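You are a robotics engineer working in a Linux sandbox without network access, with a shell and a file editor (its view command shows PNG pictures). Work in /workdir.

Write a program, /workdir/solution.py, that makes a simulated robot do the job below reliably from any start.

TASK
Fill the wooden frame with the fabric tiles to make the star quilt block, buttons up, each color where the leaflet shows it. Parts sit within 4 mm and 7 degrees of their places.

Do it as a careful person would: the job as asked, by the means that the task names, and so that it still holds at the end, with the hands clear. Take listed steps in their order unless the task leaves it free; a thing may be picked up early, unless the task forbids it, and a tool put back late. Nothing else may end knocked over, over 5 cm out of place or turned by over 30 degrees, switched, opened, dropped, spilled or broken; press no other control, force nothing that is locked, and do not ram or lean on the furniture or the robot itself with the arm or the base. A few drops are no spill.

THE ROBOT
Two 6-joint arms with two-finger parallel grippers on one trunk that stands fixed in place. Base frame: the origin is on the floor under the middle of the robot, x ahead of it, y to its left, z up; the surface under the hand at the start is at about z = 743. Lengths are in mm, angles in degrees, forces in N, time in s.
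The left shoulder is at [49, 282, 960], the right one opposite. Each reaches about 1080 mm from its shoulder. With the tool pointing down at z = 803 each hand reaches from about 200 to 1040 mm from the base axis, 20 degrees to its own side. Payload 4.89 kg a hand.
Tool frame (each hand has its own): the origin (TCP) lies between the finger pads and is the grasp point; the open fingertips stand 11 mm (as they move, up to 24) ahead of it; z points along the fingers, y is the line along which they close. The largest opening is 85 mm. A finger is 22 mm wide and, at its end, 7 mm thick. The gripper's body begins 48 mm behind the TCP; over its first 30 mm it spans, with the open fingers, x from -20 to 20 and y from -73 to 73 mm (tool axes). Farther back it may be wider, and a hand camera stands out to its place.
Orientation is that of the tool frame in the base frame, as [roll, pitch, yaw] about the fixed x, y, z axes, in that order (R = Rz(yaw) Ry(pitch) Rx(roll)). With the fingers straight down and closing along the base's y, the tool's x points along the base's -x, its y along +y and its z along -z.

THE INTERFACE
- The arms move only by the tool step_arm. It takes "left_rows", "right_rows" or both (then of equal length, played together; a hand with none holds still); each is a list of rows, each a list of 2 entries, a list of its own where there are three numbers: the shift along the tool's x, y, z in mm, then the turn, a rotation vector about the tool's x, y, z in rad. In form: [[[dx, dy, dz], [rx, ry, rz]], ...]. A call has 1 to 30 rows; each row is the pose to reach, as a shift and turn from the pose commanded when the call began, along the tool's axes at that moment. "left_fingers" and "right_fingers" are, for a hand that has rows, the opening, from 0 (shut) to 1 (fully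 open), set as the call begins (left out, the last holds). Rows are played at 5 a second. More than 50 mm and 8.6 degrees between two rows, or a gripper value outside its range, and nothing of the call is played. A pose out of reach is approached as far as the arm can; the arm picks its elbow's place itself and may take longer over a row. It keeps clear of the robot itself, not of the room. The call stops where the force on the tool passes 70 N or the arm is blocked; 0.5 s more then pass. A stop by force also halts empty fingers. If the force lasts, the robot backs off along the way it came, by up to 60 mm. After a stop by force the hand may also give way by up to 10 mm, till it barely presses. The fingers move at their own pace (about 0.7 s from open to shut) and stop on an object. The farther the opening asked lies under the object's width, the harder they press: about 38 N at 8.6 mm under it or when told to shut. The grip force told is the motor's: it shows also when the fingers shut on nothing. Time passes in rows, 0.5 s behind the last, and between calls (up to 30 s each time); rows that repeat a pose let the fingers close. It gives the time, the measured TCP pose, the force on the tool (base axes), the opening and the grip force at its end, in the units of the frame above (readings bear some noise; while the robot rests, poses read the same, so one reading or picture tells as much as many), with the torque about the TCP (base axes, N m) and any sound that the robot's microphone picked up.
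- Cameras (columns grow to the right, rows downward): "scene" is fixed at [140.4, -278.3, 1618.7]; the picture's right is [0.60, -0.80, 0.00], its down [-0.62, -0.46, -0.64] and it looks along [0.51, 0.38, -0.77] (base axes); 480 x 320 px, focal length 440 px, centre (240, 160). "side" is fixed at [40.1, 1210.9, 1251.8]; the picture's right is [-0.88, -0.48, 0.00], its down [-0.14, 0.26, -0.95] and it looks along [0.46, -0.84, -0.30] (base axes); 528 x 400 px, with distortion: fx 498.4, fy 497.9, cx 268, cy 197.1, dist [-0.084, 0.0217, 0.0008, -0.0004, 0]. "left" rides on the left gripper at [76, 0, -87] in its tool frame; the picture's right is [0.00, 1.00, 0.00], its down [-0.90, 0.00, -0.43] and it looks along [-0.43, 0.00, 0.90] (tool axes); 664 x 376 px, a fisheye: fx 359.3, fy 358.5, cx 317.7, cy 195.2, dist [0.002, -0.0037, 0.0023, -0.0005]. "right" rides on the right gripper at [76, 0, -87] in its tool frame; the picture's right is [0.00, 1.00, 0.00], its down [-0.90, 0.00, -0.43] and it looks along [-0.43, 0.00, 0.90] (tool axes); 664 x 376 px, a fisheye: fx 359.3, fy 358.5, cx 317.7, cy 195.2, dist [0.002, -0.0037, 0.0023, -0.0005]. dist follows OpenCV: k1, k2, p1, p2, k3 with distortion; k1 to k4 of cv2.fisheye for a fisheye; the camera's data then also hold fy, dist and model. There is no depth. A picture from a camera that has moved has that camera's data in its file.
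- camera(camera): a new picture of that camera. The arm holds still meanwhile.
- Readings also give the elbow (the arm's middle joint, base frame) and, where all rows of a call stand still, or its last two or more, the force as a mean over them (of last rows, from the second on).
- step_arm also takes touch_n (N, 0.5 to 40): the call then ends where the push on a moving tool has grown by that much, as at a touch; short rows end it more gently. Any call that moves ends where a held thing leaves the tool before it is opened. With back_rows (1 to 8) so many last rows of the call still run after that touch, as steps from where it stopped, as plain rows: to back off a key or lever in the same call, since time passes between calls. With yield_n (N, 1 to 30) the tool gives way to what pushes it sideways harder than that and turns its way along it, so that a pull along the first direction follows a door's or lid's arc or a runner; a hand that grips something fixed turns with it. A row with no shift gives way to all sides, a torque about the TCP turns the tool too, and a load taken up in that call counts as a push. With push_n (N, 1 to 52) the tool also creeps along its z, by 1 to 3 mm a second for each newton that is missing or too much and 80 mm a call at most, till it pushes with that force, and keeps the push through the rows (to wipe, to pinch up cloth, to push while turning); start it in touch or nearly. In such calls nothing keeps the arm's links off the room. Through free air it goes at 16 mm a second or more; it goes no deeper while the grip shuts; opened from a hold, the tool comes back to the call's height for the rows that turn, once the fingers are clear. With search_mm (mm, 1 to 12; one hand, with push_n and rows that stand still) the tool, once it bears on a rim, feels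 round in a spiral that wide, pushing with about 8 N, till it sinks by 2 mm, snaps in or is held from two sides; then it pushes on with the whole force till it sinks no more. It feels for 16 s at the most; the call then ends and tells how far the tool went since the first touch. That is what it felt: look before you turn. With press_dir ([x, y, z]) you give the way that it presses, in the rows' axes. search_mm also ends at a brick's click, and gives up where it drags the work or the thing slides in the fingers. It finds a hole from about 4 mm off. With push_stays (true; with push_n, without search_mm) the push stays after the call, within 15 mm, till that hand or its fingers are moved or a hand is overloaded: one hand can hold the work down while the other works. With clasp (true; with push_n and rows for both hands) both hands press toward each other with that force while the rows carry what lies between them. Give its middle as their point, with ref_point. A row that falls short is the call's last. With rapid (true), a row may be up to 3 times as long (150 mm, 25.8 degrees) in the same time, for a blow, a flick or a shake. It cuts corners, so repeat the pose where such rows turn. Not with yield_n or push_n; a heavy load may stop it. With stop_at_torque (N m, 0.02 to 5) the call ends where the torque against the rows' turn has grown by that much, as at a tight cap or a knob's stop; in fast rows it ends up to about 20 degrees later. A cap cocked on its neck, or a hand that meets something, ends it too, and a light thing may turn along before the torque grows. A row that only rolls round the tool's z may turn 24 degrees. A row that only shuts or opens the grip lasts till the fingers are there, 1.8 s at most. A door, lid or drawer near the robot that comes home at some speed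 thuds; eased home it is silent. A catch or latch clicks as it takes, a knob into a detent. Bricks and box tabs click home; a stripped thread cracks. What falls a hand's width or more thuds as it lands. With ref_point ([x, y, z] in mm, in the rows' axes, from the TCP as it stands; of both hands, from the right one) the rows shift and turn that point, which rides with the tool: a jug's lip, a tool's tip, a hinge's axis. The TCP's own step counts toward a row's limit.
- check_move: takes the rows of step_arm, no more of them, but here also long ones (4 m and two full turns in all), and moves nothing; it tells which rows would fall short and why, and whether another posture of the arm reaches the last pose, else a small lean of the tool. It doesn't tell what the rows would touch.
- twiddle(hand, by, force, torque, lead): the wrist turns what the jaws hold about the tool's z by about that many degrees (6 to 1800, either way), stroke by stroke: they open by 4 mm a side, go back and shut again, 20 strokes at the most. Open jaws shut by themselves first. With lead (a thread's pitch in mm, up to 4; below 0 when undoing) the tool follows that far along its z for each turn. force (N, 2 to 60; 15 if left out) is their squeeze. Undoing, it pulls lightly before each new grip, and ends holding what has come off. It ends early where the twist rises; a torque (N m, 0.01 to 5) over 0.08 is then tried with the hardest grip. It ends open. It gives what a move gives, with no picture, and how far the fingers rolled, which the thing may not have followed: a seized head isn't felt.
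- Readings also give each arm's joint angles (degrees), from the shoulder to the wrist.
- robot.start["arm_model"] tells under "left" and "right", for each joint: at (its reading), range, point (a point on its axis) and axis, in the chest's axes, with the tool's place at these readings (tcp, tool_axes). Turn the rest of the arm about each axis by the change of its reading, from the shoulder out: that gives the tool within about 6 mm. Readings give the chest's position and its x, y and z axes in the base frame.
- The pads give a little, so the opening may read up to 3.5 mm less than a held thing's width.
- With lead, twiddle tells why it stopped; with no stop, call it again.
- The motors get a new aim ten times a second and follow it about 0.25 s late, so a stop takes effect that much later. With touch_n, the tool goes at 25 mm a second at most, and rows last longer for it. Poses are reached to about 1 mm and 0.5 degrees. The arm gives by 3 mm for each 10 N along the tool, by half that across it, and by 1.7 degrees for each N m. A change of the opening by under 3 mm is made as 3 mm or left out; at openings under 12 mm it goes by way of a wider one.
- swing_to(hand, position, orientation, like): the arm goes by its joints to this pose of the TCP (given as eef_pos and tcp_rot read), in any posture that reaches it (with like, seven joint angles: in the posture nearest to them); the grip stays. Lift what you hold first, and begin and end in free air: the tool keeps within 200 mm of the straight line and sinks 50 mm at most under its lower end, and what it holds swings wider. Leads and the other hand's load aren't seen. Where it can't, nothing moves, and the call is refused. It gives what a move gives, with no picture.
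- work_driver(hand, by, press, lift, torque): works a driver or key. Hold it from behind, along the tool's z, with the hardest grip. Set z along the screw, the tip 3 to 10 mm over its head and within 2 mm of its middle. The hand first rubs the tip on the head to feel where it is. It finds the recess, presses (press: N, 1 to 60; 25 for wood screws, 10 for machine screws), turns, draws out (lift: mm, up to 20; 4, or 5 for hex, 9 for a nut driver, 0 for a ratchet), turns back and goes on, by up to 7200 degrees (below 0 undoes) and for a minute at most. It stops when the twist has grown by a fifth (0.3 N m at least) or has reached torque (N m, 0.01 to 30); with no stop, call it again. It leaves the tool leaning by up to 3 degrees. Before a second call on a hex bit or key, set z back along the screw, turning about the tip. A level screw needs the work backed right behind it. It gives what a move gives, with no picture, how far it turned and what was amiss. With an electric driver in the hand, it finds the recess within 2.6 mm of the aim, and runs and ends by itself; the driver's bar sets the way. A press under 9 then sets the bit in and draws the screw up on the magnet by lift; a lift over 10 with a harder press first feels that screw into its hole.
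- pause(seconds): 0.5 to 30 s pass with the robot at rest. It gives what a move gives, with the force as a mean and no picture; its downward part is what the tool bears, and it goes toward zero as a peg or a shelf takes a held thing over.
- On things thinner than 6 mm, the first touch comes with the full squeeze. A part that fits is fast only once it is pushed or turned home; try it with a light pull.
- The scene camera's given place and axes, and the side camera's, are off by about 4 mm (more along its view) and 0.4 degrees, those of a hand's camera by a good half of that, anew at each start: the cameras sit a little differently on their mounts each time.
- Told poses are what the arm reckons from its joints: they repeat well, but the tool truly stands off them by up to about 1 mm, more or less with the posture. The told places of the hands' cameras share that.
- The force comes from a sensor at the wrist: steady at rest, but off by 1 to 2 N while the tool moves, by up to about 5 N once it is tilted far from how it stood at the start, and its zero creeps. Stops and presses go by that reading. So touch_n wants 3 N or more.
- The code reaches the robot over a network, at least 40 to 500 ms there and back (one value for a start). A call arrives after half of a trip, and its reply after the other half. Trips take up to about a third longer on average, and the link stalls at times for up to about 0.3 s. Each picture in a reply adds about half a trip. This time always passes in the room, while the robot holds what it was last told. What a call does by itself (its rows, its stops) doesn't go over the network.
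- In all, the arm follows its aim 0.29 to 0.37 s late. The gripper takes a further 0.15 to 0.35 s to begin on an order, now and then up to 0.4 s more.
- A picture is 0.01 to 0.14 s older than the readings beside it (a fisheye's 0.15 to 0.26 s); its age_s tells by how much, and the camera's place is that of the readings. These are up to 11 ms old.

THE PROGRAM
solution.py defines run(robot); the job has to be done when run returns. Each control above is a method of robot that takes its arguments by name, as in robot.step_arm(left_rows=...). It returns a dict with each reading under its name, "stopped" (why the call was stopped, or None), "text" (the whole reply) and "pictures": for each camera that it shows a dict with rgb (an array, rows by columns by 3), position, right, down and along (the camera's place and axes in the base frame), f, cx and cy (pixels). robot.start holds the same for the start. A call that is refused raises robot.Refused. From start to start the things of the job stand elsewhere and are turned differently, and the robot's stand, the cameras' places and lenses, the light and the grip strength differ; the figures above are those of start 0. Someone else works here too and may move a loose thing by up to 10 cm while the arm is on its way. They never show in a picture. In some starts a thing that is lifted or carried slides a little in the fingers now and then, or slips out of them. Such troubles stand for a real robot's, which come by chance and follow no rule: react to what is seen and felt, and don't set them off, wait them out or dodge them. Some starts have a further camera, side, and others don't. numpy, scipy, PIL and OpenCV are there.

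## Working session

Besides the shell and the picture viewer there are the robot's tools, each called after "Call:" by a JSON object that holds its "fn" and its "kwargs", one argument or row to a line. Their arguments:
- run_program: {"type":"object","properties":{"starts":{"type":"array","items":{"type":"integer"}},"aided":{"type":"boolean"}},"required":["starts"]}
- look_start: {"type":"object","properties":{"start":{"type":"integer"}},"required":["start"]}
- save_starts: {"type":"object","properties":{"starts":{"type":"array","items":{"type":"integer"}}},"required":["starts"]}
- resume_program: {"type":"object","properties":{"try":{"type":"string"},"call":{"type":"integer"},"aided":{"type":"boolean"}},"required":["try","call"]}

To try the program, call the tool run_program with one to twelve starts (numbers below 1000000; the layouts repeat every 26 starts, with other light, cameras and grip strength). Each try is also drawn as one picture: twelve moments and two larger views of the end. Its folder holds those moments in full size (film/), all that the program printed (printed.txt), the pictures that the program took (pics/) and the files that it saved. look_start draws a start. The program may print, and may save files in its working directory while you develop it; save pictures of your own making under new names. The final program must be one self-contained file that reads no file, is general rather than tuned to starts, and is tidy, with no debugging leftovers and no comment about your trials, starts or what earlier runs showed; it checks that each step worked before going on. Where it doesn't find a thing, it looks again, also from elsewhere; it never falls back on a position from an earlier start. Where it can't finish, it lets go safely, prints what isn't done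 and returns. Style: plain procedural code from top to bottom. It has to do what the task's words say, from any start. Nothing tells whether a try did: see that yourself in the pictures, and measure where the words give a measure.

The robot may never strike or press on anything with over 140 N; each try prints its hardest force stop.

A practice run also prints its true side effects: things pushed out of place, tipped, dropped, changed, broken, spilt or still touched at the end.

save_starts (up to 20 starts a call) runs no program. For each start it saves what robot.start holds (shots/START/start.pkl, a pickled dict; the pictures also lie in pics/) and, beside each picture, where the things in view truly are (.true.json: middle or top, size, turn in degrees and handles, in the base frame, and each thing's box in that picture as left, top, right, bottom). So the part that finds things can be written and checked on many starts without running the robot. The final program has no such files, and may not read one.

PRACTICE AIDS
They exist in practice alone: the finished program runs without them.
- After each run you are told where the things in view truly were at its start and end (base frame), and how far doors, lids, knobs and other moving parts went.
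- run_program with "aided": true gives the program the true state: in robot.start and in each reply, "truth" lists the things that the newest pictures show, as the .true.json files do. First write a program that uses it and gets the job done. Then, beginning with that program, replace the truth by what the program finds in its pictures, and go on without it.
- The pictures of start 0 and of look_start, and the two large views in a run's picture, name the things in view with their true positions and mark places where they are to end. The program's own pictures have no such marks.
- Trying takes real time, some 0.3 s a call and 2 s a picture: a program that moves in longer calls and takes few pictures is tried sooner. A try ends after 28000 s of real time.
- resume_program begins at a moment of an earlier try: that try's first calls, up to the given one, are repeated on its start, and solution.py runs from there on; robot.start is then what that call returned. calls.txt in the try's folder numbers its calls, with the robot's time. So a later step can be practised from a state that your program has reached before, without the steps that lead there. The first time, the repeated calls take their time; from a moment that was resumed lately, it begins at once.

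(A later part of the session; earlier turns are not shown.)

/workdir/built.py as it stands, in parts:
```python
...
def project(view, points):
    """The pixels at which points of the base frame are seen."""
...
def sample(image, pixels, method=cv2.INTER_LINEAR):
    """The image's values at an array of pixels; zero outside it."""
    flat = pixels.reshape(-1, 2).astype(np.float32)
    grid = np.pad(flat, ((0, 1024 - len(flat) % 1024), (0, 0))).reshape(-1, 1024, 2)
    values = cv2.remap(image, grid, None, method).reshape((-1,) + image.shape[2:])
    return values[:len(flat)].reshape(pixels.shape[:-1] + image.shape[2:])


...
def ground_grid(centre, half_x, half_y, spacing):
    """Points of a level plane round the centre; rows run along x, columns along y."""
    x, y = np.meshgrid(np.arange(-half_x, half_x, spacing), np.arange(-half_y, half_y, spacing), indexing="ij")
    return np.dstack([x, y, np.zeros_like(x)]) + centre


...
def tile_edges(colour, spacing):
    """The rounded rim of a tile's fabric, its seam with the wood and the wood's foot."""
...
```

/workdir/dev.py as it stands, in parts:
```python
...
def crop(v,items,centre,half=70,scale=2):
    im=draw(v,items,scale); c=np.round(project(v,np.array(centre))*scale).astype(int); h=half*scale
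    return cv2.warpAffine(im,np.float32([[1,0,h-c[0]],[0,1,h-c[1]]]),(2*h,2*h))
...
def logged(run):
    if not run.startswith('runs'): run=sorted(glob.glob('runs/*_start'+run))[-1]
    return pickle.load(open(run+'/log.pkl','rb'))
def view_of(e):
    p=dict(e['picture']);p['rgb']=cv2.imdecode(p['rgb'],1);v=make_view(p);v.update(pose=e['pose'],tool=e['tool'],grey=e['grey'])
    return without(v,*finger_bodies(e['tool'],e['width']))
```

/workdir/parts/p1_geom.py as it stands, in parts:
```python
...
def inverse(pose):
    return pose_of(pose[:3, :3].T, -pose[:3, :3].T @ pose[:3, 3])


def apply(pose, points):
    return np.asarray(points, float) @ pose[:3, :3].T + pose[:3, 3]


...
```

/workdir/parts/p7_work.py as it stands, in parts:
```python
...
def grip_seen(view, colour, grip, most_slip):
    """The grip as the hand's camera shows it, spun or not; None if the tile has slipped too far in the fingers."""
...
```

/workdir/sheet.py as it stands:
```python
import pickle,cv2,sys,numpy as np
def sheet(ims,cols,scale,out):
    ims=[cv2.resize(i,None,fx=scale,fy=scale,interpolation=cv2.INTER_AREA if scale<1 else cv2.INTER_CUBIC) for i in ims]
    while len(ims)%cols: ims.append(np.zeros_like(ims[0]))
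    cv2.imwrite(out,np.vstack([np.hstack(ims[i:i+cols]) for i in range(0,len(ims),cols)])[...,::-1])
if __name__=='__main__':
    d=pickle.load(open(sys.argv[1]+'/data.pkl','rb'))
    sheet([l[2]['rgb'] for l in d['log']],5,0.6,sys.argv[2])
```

Call:
{"fn": "run_program", "kwargs": {
  "starts": [101,79,80,81,82,83,84,85,86,87]
}}

```text
start 101: the program ran to its end; ended at 759 s after 388 calls; force stops 0; side effects: none; picture: runs/009_start101/film.png
truly, at the start (base frame, mm): block frame middle [808.0, 161.0, 769.0], turned -94.0 degrees; large square tile middle [899.0, 495.0, 773.0], turned -168.0 degrees; small square tile middle [924.0, 349.0, 773.0], turned -125.0 degrees; small square tile middle [694.0, 437.0, 773.0], turned -12.0 degrees; small square tile middle [596.0, -82.0, 763.0], turned -152.0 degrees; small square tile middle [775.0, -173.0, 773.0], turned 64.0 degrees; large triangle tile middle [603.0, 310.0, 763.0], turned -107.0 degrees; large triangle tile middle [801.0, 489.0, 773.0], turned 81.0 degrees; large triangle tile middle [897.0, -37.0, 773.0], turned -91.0 degrees; large triangle tile middle [617.0, 48.0, 763.0], turned 113.0 degrees; small triangle tile middle [855.0, 328.0, 773.0], turned 1.0 degrees; small triangle tile middle [717.0, -52.0, 773.0], turned 144.0 degrees; small triangle tile middle [875.0, -105.0, 773.0], turned 78.0 degrees; small triangle tile middle [598.0, -195.0, 763.0], turned 141.0 degrees; small triangle tile middle [795.0, 377.0, 773.0], turned -86.0 degrees; small triangle tile middle [833.0, -16.0, 773.0], turned -100.0 degrees
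truly, at the end (base frame, mm): block frame middle [808.0, 161.0, 769.0], turned -94.0 degrees; large square tile middle [809.0, 161.0, 781.0], turned 175.0 degrees; small square tile middle [871.0, 88.0, 781.0], turned 176.0 degrees; small square tile middle [882.0, 224.0, 781.0], turned -4.0 degrees; small square tile middle [746.0, 234.0, 781.0], turned -94.0 degrees; small square tile middle [736.0, 99.0, 781.0], turned 86.0 degrees; large triangle tile middle [876.0, 156.0, 781.0], turned -94.0 degrees; large triangle tile middle [815.0, 228.0, 781.0], turned -5.0 degrees; large triangle tile middle [803.0, 93.0, 781.0], turned 176.0 degrees; large triangle tile middle [741.0, 166.0, 781.0], turned 86.0 degrees; small triangle tile middle [790.0, 231.0, 781.0], turned -4.0 degrees; small triangle tile middle [827.0, 91.0, 781.0], turned 175.0 degrees; small triangle tile middle [741.0, 144.0, 781.0], turned 86.0 degrees; small triangle tile middle [878.0, 179.0, 781.0], turned -94.0 degrees; small triangle tile middle [742.0, 189.0, 781.0], turned 176.0 degrees; small triangle tile middle [781.0, 95.0, 781.0], turned -94.0 degrees

start 79: the program ran to its end; ended at 495 s after 293 calls; force stops 0; side effects: none; picture: runs/009_start79/film.png
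truly, at the start (base frame, mm): block frame middle [765.0, 278.0, 757.0], turned -87.0 degrees; large square tile middle [834.0, 629.0, 761.0], turned 86.0 degrees; small square tile middle [826.0, 447.0, 761.0], turned 11.0 degrees; small square tile middle [614.0, 569.0, 761.0], turned 53.0 degrees; small square tile middle [673.0, 103.0, 761.0], turned -83.0 degrees; small square tile middle [770.0, -111.0, 759.0], turned 25.0 degrees; large triangle tile middle [566.0, 385.0, 751.0], turned -92.0 degrees; large triangle tile middle [728.0, 587.0, 761.0], turned -91.0 degrees; large triangle tile middle [878.0, 92.0, 761.0], turned -84.0 degrees; large triangle tile middle [675.0, -36.0, 761.0], turned 97.0 degrees; small triangle tile middle [759.0, 458.0, 761.0], turned -65.0 degrees; small triangle tile middle [593.0, -27.0, 751.0], turned 151.0 degrees; small triangle tile middle [864.0, 22.0, 761.0], turned 85.0 degrees; small triangle tile middle [593.0, 133.0, 751.0], turned 81.0 degrees; small triangle tile middle [542.0, 473.0, 751.0], turned 161.0 degrees; small triangle tile middle [811.0, 105.0, 761.0], turned -93.0 degrees
truly, at the end (base frame, mm): block frame middle [765.0, 278.0, 757.0], turned -87.0 degrees; large square tile middle [766.0, 278.0, 769.0], turned 93.0 degrees; small square tile middle [694.0, 343.0, 769.0], turned 2.0 degrees; small square tile middle [836.0, 213.0, 769.0], turned 2.0 degrees; small square tile middle [830.0, 349.0, 769.0], turned -87.0 degrees; small square tile middle [700.0, 207.0, 769.0], turned 92.0 degrees; large triangle tile middle [833.0, 281.0, 769.0], turned -87.0 degrees; large triangle tile middle [768.0, 209.0, 769.0], turned -177.0 degrees; large triangle tile middle [762.0, 346.0, 769.0],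 turned 3.0 degrees; large triangle tile middle [697.0, 274.0, 769.0], turned 92.0 degrees; small triangle tile middle [832.0, 304.0, 769.0], turned -88.0 degrees; small triangle tile middle [791.0, 210.0, 769.0], turned -178.0 degrees; small triangle tile middle [698.0, 251.0, 769.0], turned 92.0 degrees; small triangle tile middle [740.0, 345.0, 769.0], turned 2.0 degrees; small triangle tile middle [834.0, 257.0, 769.0], turned 2.0 degrees; small triangle tile middle [745.0, 208.0, 769.0], turned -88.0 degrees

start 80: the program ran to its end; ended at 657 s after 388 calls; force stops 0; side effects: none; picture: runs/009_start80/film.png
truly, at the start (base frame, mm): block frame middle [870.0, 69.0, 767.0], turned -97.0 degrees; large square tile middle [998.0, 340.0, 771.0], turned -140.0 degrees; small square tile middle [989.0, 223.0, 771.0], turned -91.0 degrees; small square tile middle [842.0, 408.0, 771.0], turned -115.0 degrees; small square tile middle [773.0, -133.0, 771.0], turned 35.0 degrees; small square tile middle [824.0, -297.0, 771.0], turned -48.0 degrees; large triangle tile middle [688.0, 264.0, 761.0], turned 5.0 degrees; large triangle tile middle [706.0, 388.0, 761.0], turned -90.0 degrees; large triangle tile middle [950.0, -133.0, 771.0], turned -94.0 degrees; large triangle tile middle [656.0, -285.0, 761.0], turned 118.0 degrees; small triangle tile middle [923.0, 233.0, 771.0], turned -2.0 degrees; small triangle tile middle [683.0, -33.0, 761.0], turned -33.0 degrees; small triangle tile middle [925.0, -200.0, 771.0], turned 75.0 degrees; small triangle tile middle [625.0, -165.0, 761.0], turned 78.0 degrees; small triangle tile middle [866.0, 285.0, 771.0], turned -89.0 degrees; small triangle tile middle [886.0, -110.0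, 771.0], turned -103.0 degrees
truly, at the end (base frame, mm): block frame middle [870.0, 69.0, 767.0], turned -97.0 degrees; large square tile middle [871.0, 70.0, 779.0], turned 173.0 degrees; small square tile middle [929.0, -7.0, 779.0], turned -97.0 degrees; small square tile middle [811.0, 144.0, 779.0], turned -97.0 degrees; small square tile middle [945.0, 128.0, 779.0], turned 83.0 degrees; small square tile middle [794.0, 10.0, 779.0], turned -7.0 degrees; large triangle tile middle [878.0, 136.0, 779.0], turned -7.0 degrees; large triangle tile middle [937.0, 61.0, 779.0], turned -97.0 degrees; large triangle tile middle [862.0, 1.0, 779.0], turned 173.0 degrees; large triangle tile middle [802.0, 77.0, 779.0], turned 83.0 degrees; small triangle tile middle [856.0, 139.0, 779.0], turned -7.0 degrees; small triangle tile middle [940.0, 83.0, 779.0], turned -97.0 degrees; small triangle tile middle [884.0, -1.0, 779.0], turned 174.0 degrees; small triangle tile middle [801.0, 54.0, 779.0], turned 83.0 degrees; small triangle tile middle [901.0, 133.0, 779.0], turned 83.0 degrees; small triangle tile middle [840.0, 4.0, 779.0], turned -97.0 degrees

start 81: the program ran to its end; ended at 614 s after 334 calls; force stops 0; side effects: none; picture: runs/009_start81/film.png
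truly, at the start (base frame, mm): block frame middle [752.0, -9.0, 756.0], turned -95.0 degrees; large square tile middle [928.0, 293.0, 759.0], turned -73.0 degrees; small square tile middle [896.0, 130.0, 760.0], turned -171.0 degrees; small square tile middle [603.0, 276.0, 750.0], turned 176.0 degrees; small square tile middle [638.0, -171.0, 760.0], turned -91.0 degrees; small square tile middle [708.0, -369.0, 760.0], turned -74.0 degrees; large triangle tile middle [667.0, 198.0, 760.0], turned 81.0 degrees; large triangle tile middle [692.0, 338.0, 760.0], turned 66.0 degrees; large triangle tile middle [840.0, -207.0, 760.0], turned -92.0 degrees; large triangle tile middle [614.0, -378.0, 760.0], turned -85.0 degrees; small triangle tile middle [799.0, 157.0, 760.0], turned 0.0 degrees; small triangle tile middle [572.0, -149.0, 755.0], turned 3.0 degrees; small triangle tile middle [895.0, -346.0, 736.0], turned -109.0 degrees; small triangle tile middle [537.0, -267.0, 750.0], turned 70.0 degrees; small triangle tile middle [740.0, 207.0, 760.0], turned -87.0 degrees; small triangle tile middle [775.0, -187.0, 760.0], turned -101.0 degrees
truly, at the end (base frame, mm): block frame middle [752.0, -9.0, 756.0], turned -95.0 degrees; large square tile middle [752.0, -9.0, 768.0], turned -95.0 degrees; small square tile middle [689.0, 64.0, 768.0], turned 175.0 degrees; small square tile middle [825.0, 53.0, 768.0], turned 175.0 degrees; small square tile middle [678.0, -72.0, 768.0], turned -95.0 degrees; small square tile middle [814.0, -83.0, 768.0], turned -95.0 degrees; large triangle tile middle [684.0, -3.0, 768.0], turned 86.0 degrees; large triangle tile middle [757.0, 58.0, 768.0], turned -5.0 degrees; large triangle tile middle [747.0, -77.0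, 768.0], turned 175.0 degrees; large triangle tile middle [820.0, -15.0, 768.0], turned -95.0 degrees; small triangle tile middle [821.0, 9.0, 768.0], turned -95.0 degrees; small triangle tile middle [733.0, 60.0, 768.0], turned -5.0 degrees; small triangle tile middle [770.0, -80.0, 768.0], turned 175.0 degrees; small triangle tile middle [683.0, -27.0, 768.0], turned 85.0 degrees; small triangle tile middle [687.0, 19.0, 768.0], turned 175.0 degrees; small triangle tile middle [723.0, -75.0, 768.0], turned -94.0 degrees

start 82: the program ran to its end; ended at 672 s after 353 calls; force stops 0; side effects: none; picture: runs/009_start82/film.png
truly, at the start (base frame, mm): block frame middle [818.0, 127.0, 752.0], turned -89.0 degrees; large square tile middle [901.0, 401.0, 756.0], turned 66.0 degrees; small square tile middle [915.0, 297.0, 756.0], turned -83.0 degrees; small square tile middle [652.0, 394.0, 753.0], turned 126.0 degrees; small square tile middle [731.0, -208.0, 756.0], turned -146.0 degrees; small square tile middle [816.0, -199.0, 756.0], turned -164.0 degrees; large triangle tile middle [728.0, 294.0, 756.0], turned 146.0 degrees; large triangle tile middle [788.0, 437.0, 756.0], turned -93.0 degrees; large triangle tile middle [926.0, -61.0, 756.0], turned -86.0 degrees; large triangle tile middle [686.0, -122.0, 756.0], turned -176.0 degrees; small triangle tile middle [848.0, 298.0, 756.0], turned 6.0 degrees; small triangle tile middle [609.0, -33.0, 746.0], turned 166.0 degrees; small triangle tile middle [910.0, -131.0, 756.0], turned 83.0 degrees; small triangle tile middle [742.0, -32.0, 756.0], turned 113.0 degrees; small triangle tile middle [605.0, 309.0, 746.0], turned 123.0 degrees; small triangle tile middle [859.0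, -47.0, 756.0], turned -95.0 degrees
truly, at the end (base frame, mm): block frame middle [818.0, 127.0, 752.0], turned -89.0 degrees; large square tile middle [817.0, 127.0, 764.0], turned 91.0 degrees; small square tile middle [884.0, 197.0, 764.0], turned -89.0 degrees; small square tile middle [749.0, 193.0, 764.0], turned 91.0 degrees; small square tile middle [887.0, 61.0, 764.0], turned -89.0 degrees; small square tile middle [751.0, 58.0, 764.0], turned -179.0 degrees; large triangle tile middle [750.0, 126.0, 764.0], turned 91.0 degrees; large triangle tile middle [817.0, 196.0, 764.0], turned 1.0 degrees; large triangle tile middle [820.0, 59.0, 764.0], turned -179.0 degrees; large triangle tile middle [886.0, 129.0, 764.0], turned -89.0 degrees; small triangle tile middle [794.0, 194.0, 764.0], turned 1.0 degrees; small triangle tile middle [885.0, 153.0, 764.0], turned -88.0 degrees; small triangle tile middle [750.0, 103.0, 764.0], turned 91.0 degrees; small triangle tile middle [843.0, 59.0, 764.0], turned -179.0 degrees; small triangle tile middle [840.0, 196.0, 764.0], turned 91.0 degrees; small triangle tile middle [886.0, 106.0, 764.0], turned 1.0 degrees

start 83: the program ran to its end; ended at 589 s after 295 calls; force stops 0; side effects: none; picture: runs/009_start83/film.png
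truly, at the start (base frame, mm): block frame middle [801.0, 228.0, 766.0], turned -90.0 degrees; large square tile middle [933.0, 589.0, 770.0], turned -84.0 degrees; small square tile middle [902.0, 395.0, 770.0], turned -84.0 degrees; small square tile middle [671.0, 589.0, 770.0], turned 29.0 degrees; small square tile middle [706.0, 11.0, 770.0], turned 179.0 degrees; small square tile middle [829.0, -107.0, 770.0], turned -97.0 degrees; large triangle tile middle [596.0, 365.0, 760.0], turned 172.0 degrees; large triangle tile middle [779.0, 538.0, 770.0], turned -94.0 degrees; large triangle tile middle [904.0, 37.0, 770.0], turned -87.0 degrees; large triangle tile middle [714.0, -144.0, 770.0], turned -64.0 degrees; small triangle tile middle [836.0, 398.0, 770.0], turned 5.0 degrees; small triangle tile middle [602.0, -119.0, 760.0], turned -165.0 degrees; small triangle tile middle [887.0, -32.0, 770.0], turned 82.0 degrees; small triangle tile middle [630.0, 29.0, 766.0], turned 42.0 degrees; small triangle tile middle [773.0, 442.0, 770.0], turned -82.0 degrees; small triangle tile middle [838.0, 53.0, 770.0], turned -96.0 degrees
truly, at the end (base frame, mm): block frame middle [801.0, 228.0, 766.0], turned -90.0 degrees; large square tile middle [802.0, 229.0, 778.0], turned -90.0 degrees; small square tile middle [734.0, 296.0, 778.0], turned -90.0 degrees; small square tile middle [870.0, 295.0, 778.0], turned 0.0 degrees; small square tile middle [869.0, 159.0, 778.0], turned 180.0 degrees; small square tile middle [733.0, 160.0, 778.0], turned -90.0 degrees; large triangle tile middle [733.0, 228.0, 778.0], turned 90.0 degrees; large triangle tile middle [801.0, 160.0, 778.0], turned 180.0 degrees; large triangle tile middle [870.0, 227.0, 778.0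], turned -90.0 degrees; large triangle tile middle [803.0, 296.0, 778.0], turned 0.0 degrees; small triangle tile middle [779.0, 297.0, 778.0], turned 0.0 degrees; small triangle tile middle [869.0, 250.0, 778.0], turned -91.0 degrees; small triangle tile middle [734.0, 205.0, 778.0], turned 90.0 degrees; small triangle tile middle [823.0, 161.0, 778.0], turned 180.0 degrees; small triangle tile middle [736.0, 249.0, 778.0], turned 180.0 degrees; small triangle tile middle [869.0, 205.0, 778.0], turned 0.0 degrees

start 84: the program ran to its end; ended at 586 s after 334 calls; force stops 0; side effects: none; picture: runs/009_start84/film.png
truly, at the start (base frame, mm): block frame middle [847.0, 139.0, 752.0], turned -96.0 degrees; large square tile middle [996.0, 482.0, 755.0], turned 170.0 degrees; small square tile middle [999.0, 327.0, 755.0], turned 150.0 degrees; small square tile middle [788.0, 495.0, 755.0], turned 131.0 degrees; small square tile middle [679.0, 38.0, 752.0], turned 177.0 degrees; small square tile middle [790.0, -194.0, 755.0], turned 90.0 degrees; large triangle tile middle [695.0, 352.0, 748.0], turned 17.0 degrees; large triangle tile middle [869.0, 462.0, 755.0], turned -120.0 degrees; large triangle tile middle [932.0, -61.0, 755.0], turned -93.0 degrees; large triangle tile middle [634.0, -190.0, 745.0], turned 42.0 degrees; small triangle tile middle [898.0, 305.0, 755.0], turned -1.0 degrees; small triangle tile middle [798.0, -27.0, 755.0], turned -104.0 degrees; small triangle tile middle [908.0, -128.0, 755.0], turned 76.0 degrees; small triangle tile middle [647.0, -53.0, 752.0], turned -171.0 degrees; small triangle tile middle [800.0, 320.0, 755.0], turned -46.0 degrees; small triangle tile middle [868.0, -39.0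, 755.0], turned -102.0 degrees
truly, at the end (base frame, mm): block frame middle [847.0, 139.0, 752.0], turned -96.0 degrees; large square tile middle [847.0, 140.0, 763.0], turned 175.0 degrees; small square tile middle [921.0, 200.0, 763.0], turned 174.0 degrees; small square tile middle [908.0, 65.0, 763.0], turned 84.0 degrees; small square tile middle [786.0, 214.0, 763.0], turned 174.0 degrees; small square tile middle [773.0, 78.0, 763.0], turned 85.0 degrees; large triangle tile middle [854.0, 207.0, 763.0], turned -6.0 degrees; large triangle tile middle [915.0, 132.0, 763.0], turned -96.0 degrees; large triangle tile middle [841.0, 72.0, 763.0], turned 174.0 degrees; large triangle tile middle [779.0, 146.0, 763.0], turned 84.0 degrees; small triangle tile middle [832.0, 209.0, 763.0], turned -6.0 degrees; small triangle tile middle [917.0, 156.0, 763.0], turned -96.0 degrees; small triangle tile middle [778.0, 123.0, 763.0], turned 84.0 degrees; small triangle tile middle [864.0, 70.0, 763.0], turned 174.0 degrees; small triangle tile middle [878.0, 204.0, 763.0], turned 84.0 degrees; small triangle tile middle [782.0, 169.0, 763.0], turned 175.0 degrees

start 85: the program ran to its end; ended at 550 s after 288 calls; force stops 0; side effects: none; picture: runs/009_start85/film.png
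truly, at the start (base frame, mm): block frame middle [793.0, 46.0, 762.0], turned -92.0 degrees; large square tile middle [935.0, 377.0, 766.0], turned 65.0 degrees; small square tile middle [923.0, 244.0, 766.0], turned -78.0 degrees; small square tile middle [675.0, 353.0, 766.0], turned -78.0 degrees; small square tile middle [744.0, -251.0, 766.0], turned 117.0 degrees; small square tile middle [797.0, -325.0, 766.0], turned 65.0 degrees; large triangle tile middle [659.0, 258.0, 766.0], turned -160.0 degrees; large triangle tile middle [798.0, 415.0, 766.0], turned 137.0 degrees; large triangle tile middle [892.0, -147.0, 766.0], turned -89.0 degrees; large triangle tile middle [662.0, -290.0, 766.0], turned 65.0 degrees; small triangle tile middle [831.0, 214.0, 766.0], turned 3.0 degrees; small triangle tile middle [602.0, -112.0, 756.0], turned -70.0 degrees; small triangle tile middle [874.0, -216.0, 766.0], turned 80.0 degrees; small triangle tile middle [582.0, -189.0, 756.0], turned 123.0 degrees; small triangle tile middle [769.0, 260.0, 766.0], turned -84.0 degrees; small triangle tile middle [827.0, -130.0, 766.0], turned -98.0 degrees
truly, at the end (base frame, mm): block frame middle [793.0, 46.0, 762.0], turned -92.0 degrees; large square tile middle [794.0, 46.0, 774.0], turned -2.0 degrees; small square tile middle [860.0, -24.0, 774.0], turned -91.0 degrees; small square tile middle [863.0, 112.0, 774.0], turned -92.0 degrees; small square tile middle [727.0, 116.0, 774.0], turned 178.0 degrees; small square tile middle [723.0, -21.0, 774.0], turned 88.0 degrees; large triangle tile middle [791.0, -23.0, 774.0], turned 178.0 degrees; large triangle tile middle [795.0, 114.0, 774.0], turned -2.0 degrees; large triangle tile middle [862.0, 44.0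, 774.0], turned -91.0 degrees; large triangle tile middle [725.0, 47.0, 774.0], turned 88.0 degrees; small triangle tile middle [773.0, 115.0, 774.0], turned -1.0 degrees; small triangle tile middle [862.0, 67.0, 774.0], turned -92.0 degrees; small triangle tile middle [726.0, 25.0, 774.0], turned 88.0 degrees; small triangle tile middle [814.0, -23.0, 774.0], turned 178.0 degrees; small triangle tile middle [818.0, 112.0, 774.0], turned 88.0 degrees; small triangle tile middle [768.0, -22.0, 774.0], turned -91.0 degrees

start 86: the program ran to its end; ended at 514 s after 301 calls; force stops 0; side effects: none; picture: runs/009_start86/film.png
truly, at the start (base frame, mm): block frame middle [760.0, 156.0, 755.0], turned -92.0 degrees; large square tile middle [910.0, 444.0, 758.0], turned -101.0 degrees; small square tile middle [898.0, 316.0, 758.0], turned 158.0 degrees; small square tile middle [592.0, 430.0, 748.0], turned -152.0 degrees; small square tile middle [710.0, -214.0, 758.0], turned -67.0 degrees; small square tile middle [778.0, -179.0, 758.0], turned -99.0 degrees; large triangle tile middle [598.0, 326.0, 752.0], turned -26.0 degrees; large triangle tile middle [697.0, 511.0, 758.0], turned -10.0 degrees; large triangle tile middle [857.0, -37.0, 758.0], turned -89.0 degrees; large triangle tile middle [544.0, 24.0, 748.0], turned -58.0 degrees; small triangle tile middle [799.0, 325.0, 758.0], turned 3.0 degrees; small triangle tile middle [694.0, -44.0, 758.0], turned -113.0 degrees; small triangle tile middle [838.0, -106.0, 758.0], turned 80.0 degrees; small triangle tile middle [568.0, -76.0, 748.0], turned 94.0 degrees; small triangle tile middle [711.0, 364.0, 758.0], turned 41.0 degrees; small triangle tile middle [792.0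, -20.0, 758.0], turned -98.0 degrees
truly, at the end (base frame, mm): block frame middle [760.0, 156.0, 755.0], turned -92.0 degrees; large square tile middle [761.0, 157.0, 766.0], turned -92.0 degrees; small square tile middle [830.0, 222.0, 766.0], turned 178.0 degrees; small square tile middle [825.0, 86.0, 766.0], turned 178.0 degrees; small square tile middle [694.0, 227.0, 766.0], turned -2.0 degrees; small square tile middle [689.0, 91.0, 766.0], turned -92.0 degrees; large triangle tile middle [692.0, 159.0, 766.0], turned 88.0 degrees; large triangle tile middle [762.0, 225.0, 766.0], turned -2.0 degrees; large triangle tile middle [757.0, 88.0, 766.0], turned 178.0 degrees; large triangle tile middle [828.0, 154.0, 766.0], turned -92.0 degrees; small triangle tile middle [739.0, 225.0, 766.0], turned -2.0 degrees; small triangle tile middle [829.0, 177.0, 766.0], turned -93.0 degrees; small triangle tile middle [692.0, 136.0, 766.0], turned 88.0 degrees; small triangle tile middle [780.0, 88.0, 766.0], turned 179.0 degrees; small triangle tile middle [786.0, 224.0, 766.0], turned 88.0 degrees; small triangle tile middle [693.0, 182.0, 766.0], turned 178.0 degrees

start 87: the program ran to its end; ended at 612 s after 319 calls; force stops 0; side effects: none; picture: runs/009_start87/film.png
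truly, at the start (base frame, mm): block frame middle [724.0, 161.0, 760.0], turned -95.0 degrees; large square tile middle [876.0, 424.0, 764.0], turned 92.0 degrees; small square tile middle [859.0, 304.0, 764.0], turned 128.0 degrees; small square tile middle [600.0, 506.0, 761.0], turned -117.0 degrees; small square tile middle [545.0, 27.0, 759.0], turned 2.0 degrees; small square tile middle [735.0, -208.0, 764.0], turned 60.0 degrees; large triangle tile middle [551.0, 377.0, 756.0], turned -154.0 degrees; large triangle tile middle [745.0, 522.0, 764.0], turned -114.0 degrees; large triangle tile middle [811.0, -37.0, 764.0], turned -92.0 degrees; large triangle tile middle [648.0, -186.0, 764.0], turned -91.0 degrees; small triangle tile middle [772.0, 327.0, 764.0], turned 0.0 degrees; small triangle tile middle [526.0, -38.0, 754.0], turned -15.0 degrees; small triangle tile middle [832.0, -129.0, 764.0], turned 80.0 degrees; small triangle tile middle [679.0, -79.0, 764.0], turned -15.0 degrees; small triangle tile middle [713.0, 377.0, 764.0], turned -87.0 degrees; small triangle tile middle [747.0, -17.0, 764.0], turned -101.0 degrees
truly, at the end (base frame, mm): block frame middle [724.0, 161.0, 760.0], turned -95.0 degrees; large square tile middle [725.0, 161.0, 772.0], turned 85.0 degrees; small square tile middle [786.0, 87.0, 772.0], turned 85.0 degrees; small square tile middle [662.0, 235.0, 772.0], turned -95.0 degrees; small square tile middle [798.0, 223.0, 772.0], turned -5.0 degrees; small square tile middle [651.0, 100.0, 772.0], turned 85.0 degrees; large triangle tile middle [657.0, 167.0, 772.0], turned 85.0 degrees; large triangle tile middle [792.0, 156.0, 772.0], turned -95.0 degrees; large triangle tile middle [719.0, 93.0, 772.0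], turned 175.0 degrees; large triangle tile middle [730.0, 229.0, 772.0], turned -5.0 degrees; small triangle tile middle [794.0, 178.0, 772.0], turned -95.0 degrees; small triangle tile middle [656.0, 144.0, 772.0], turned 85.0 degrees; small triangle tile middle [742.0, 91.0, 772.0], turned 175.0 degrees; small triangle tile middle [707.0, 231.0, 772.0], turned -5.0 degrees; small triangle tile middle [659.0, 190.0, 772.0], turned 175.0 degrees; small triangle tile middle [696.0, 95.0, 772.0], turned -95.0 degrees
```

```bash
cd /workdir; python rep.py 101 79 80 81 82 83 84 85 86 87
```

```text
101 t=723 plans=21 final off 1.4 yaw 0.5 sup 0.67 con 0.29 | #99:shift blue None inf #99:nudge right -27.6 [-69. #103:shift blue right 8.5 b#104:pre0.57 #116:sits blue [ 0.9 -0.6] 0.5 0.67 0.48
79 t=463 plans=18 final off 1.1 yaw 0.6 sup 0.70 con 0.22 | #71:sits blue [0.5 0.9] 0.4 0.67 0.51
80 t=620 plans=22 final off 2.2 yaw 0.4 sup 0.65 con 0.25 | c#39:w0.0 c#44:held(0.3 -0.1 -0.5 0.59) r#62:held(-0 0.1 -0.6 0.58) #63:sits red [0.3 0.1] 0.4 0.63 0.36 #72:sits blue [ 0.5 -0.6] 0.1 0.69 0.44 #76:shift blue right 41.3 #83:sits blue [ 0.6 -0.3] -0.2 0.63 0.42 #89:sits blue [-0.1 -0.6] -0.1 0.59 0.4 #89:sits red [ 0.3 -1.2] 0.1 0.64 0.34 #89:sits red [-1.   1.7] -0.2 0.68 0.32 #89:sits blue [0.8 0. ] -0.4 0.67 0.47 #92:sits blue [ 0.2 -0.5] 0.4 0.52 0.46 b#97:held(0 0 9.9 0.44) b#103:blk12 b#104:down2.9 #105:sits blue [-0.3 -0.6] 0.0 0.64 0.45 #108:sits blue [ 0.6 -0.5] -0.4 0.65 0.43 #108:sits red [-1.1  1.9] -0.2 0.69 0.33 #108:sits blue [ 0.9 -0.2] -0.4 0.67 0.47
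81 t=578 plans=22 final off 1.4 yaw 0.6 sup 0.66 con 0.30 | g#28:down2.3 #63:shift red right 6.0 #94:sits red [ 0.9 -0.8] 0.0 0.66 0.32
82 t=634 plans=22 final off 2.1 yaw 0.5 sup 0.66 con 0.31 | g#30:pre-0.01 b#71:held(-0.4 0.5 8 0.41) #87:sits blue [-0.3  0.4] 0.4 0.63 0.44 y#89:held(0.2 0.3 2.8 0.38) #99:sits blue [-0.7  2. ] -0.1 0.66 0.43
83 t=551 plans=18 final off 2.5 yaw 1.0 sup 0.65 con 0.16 | #53:sits red [ 0.2 -0.3] 0.2 0.66 0.24 b#67:held(2.3 -0.2 -0.8 0.89) b#67:down3.7 #68:sits blue [ 1.1 -1.2] 0.1 0.64 0.48 #80:sits red [-0.7  0.1] 0.1 0.65 0.33 #80:sits blue [-1.7  1.8] -1.0 0.79 0.64
84 t=545 plans=21 final off 1.5 yaw 0.8 sup 0.74 con 0.28 | #66:shift red left 5.9
85 t=511 plans=17 final off 1.4 yaw 0.8 sup 0.61 con 0.26 | #77:sits red [0.1 0. ] -0.3 0.61 0.34 #77:sits blue [0.1 0.5] 0.3 0.69 0.46 #77:sits red [ 0.3 -0.5] -0.1 0.65 0.53
86 t=474 plans=18 final off 1.3 yaw 0.6 sup 0.64 con 0.29 | #59:sits red [-0.2 -0.2] 0.7 0.68 0.35 r#60:pre0.56 #80:sits red [0.2 0.2] -0.5 0.64 0.31
87 t=568 plans=21 final off 1.4 yaw 0.9 sup 0.65 con 0.28 | #56:sits cream [-0.2 -0.2] -0.0 0.69 0.66 #89:sits red [-0.5 -0.3] -0.8 0.65 0.37
```

```bash
cd /workdir && cat > t23.py <<'E'
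from dev import *
ims=[]
for a in sys.argv[1:]:
    r,i=a.split(':');e=logged(r)['log'][int(i)];v=view_of(e);l=e['loc'];k=l['colour'];ex=e['tool']@inverse(l['grip']);m=tile_edges(k,3)
    g=grip_seen(v,k,l['grip'],99)
    im=crop(v,[(m,ex)],ex[:3,3],180 if k=='yellow' else 90,1 if k=='yellow' else 2).copy();cv2.putText(im,a,(5,25),0,.7,(0,0,255),2);ims.append(im)
sheet(ims,3,1,'v/a.png')
E
python t23.py 80:97 82:71 82:89 80:44 80:62 83:67
cat > t24.py <<'E'
from dev import *
ims=[]
for r in sys.argv[1:]:
    D=logged(r);e=D['log'][-2];v=view_of(e);F=D['job']['frame']
    g=apply(F,ground_grid(np.array([0,0,23.]),120,120,1)[::-1,::-1]);im=sample(v['picture']['rgb'],project(v,g)).copy();cv2.putText(im,r,(2,14),0,.5,(0,0,255),2);ims.append(im)
e=D['log'][8];v=view_of(e);g=apply(D['job']['leaflet'],ground_grid(np.array([100,-90,0.]),120,120,1)[::-1,::-1]);ims.append(sample(v['picture']['rgb'],project(v,g)).copy())
sheet(ims,4,1,'v/b.png')
E
python t24.py 101 79 80 81 82 83 84 85 86 87
```

```text
  held [ 0.  0. -0.] 9.9 0.44
  held [-0.4  0.5  0.1] 8.0 0.41
  held [ 0.2  0.3 -0. ] 2.8 0.38
  held [ 0.3 -0.1 -0.1] -0.5 0.59
  held [-0.   0.1  0. ] -0.6 0.58
  held [ 2.3 -0.2  0. ] -0.8 0.89
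```

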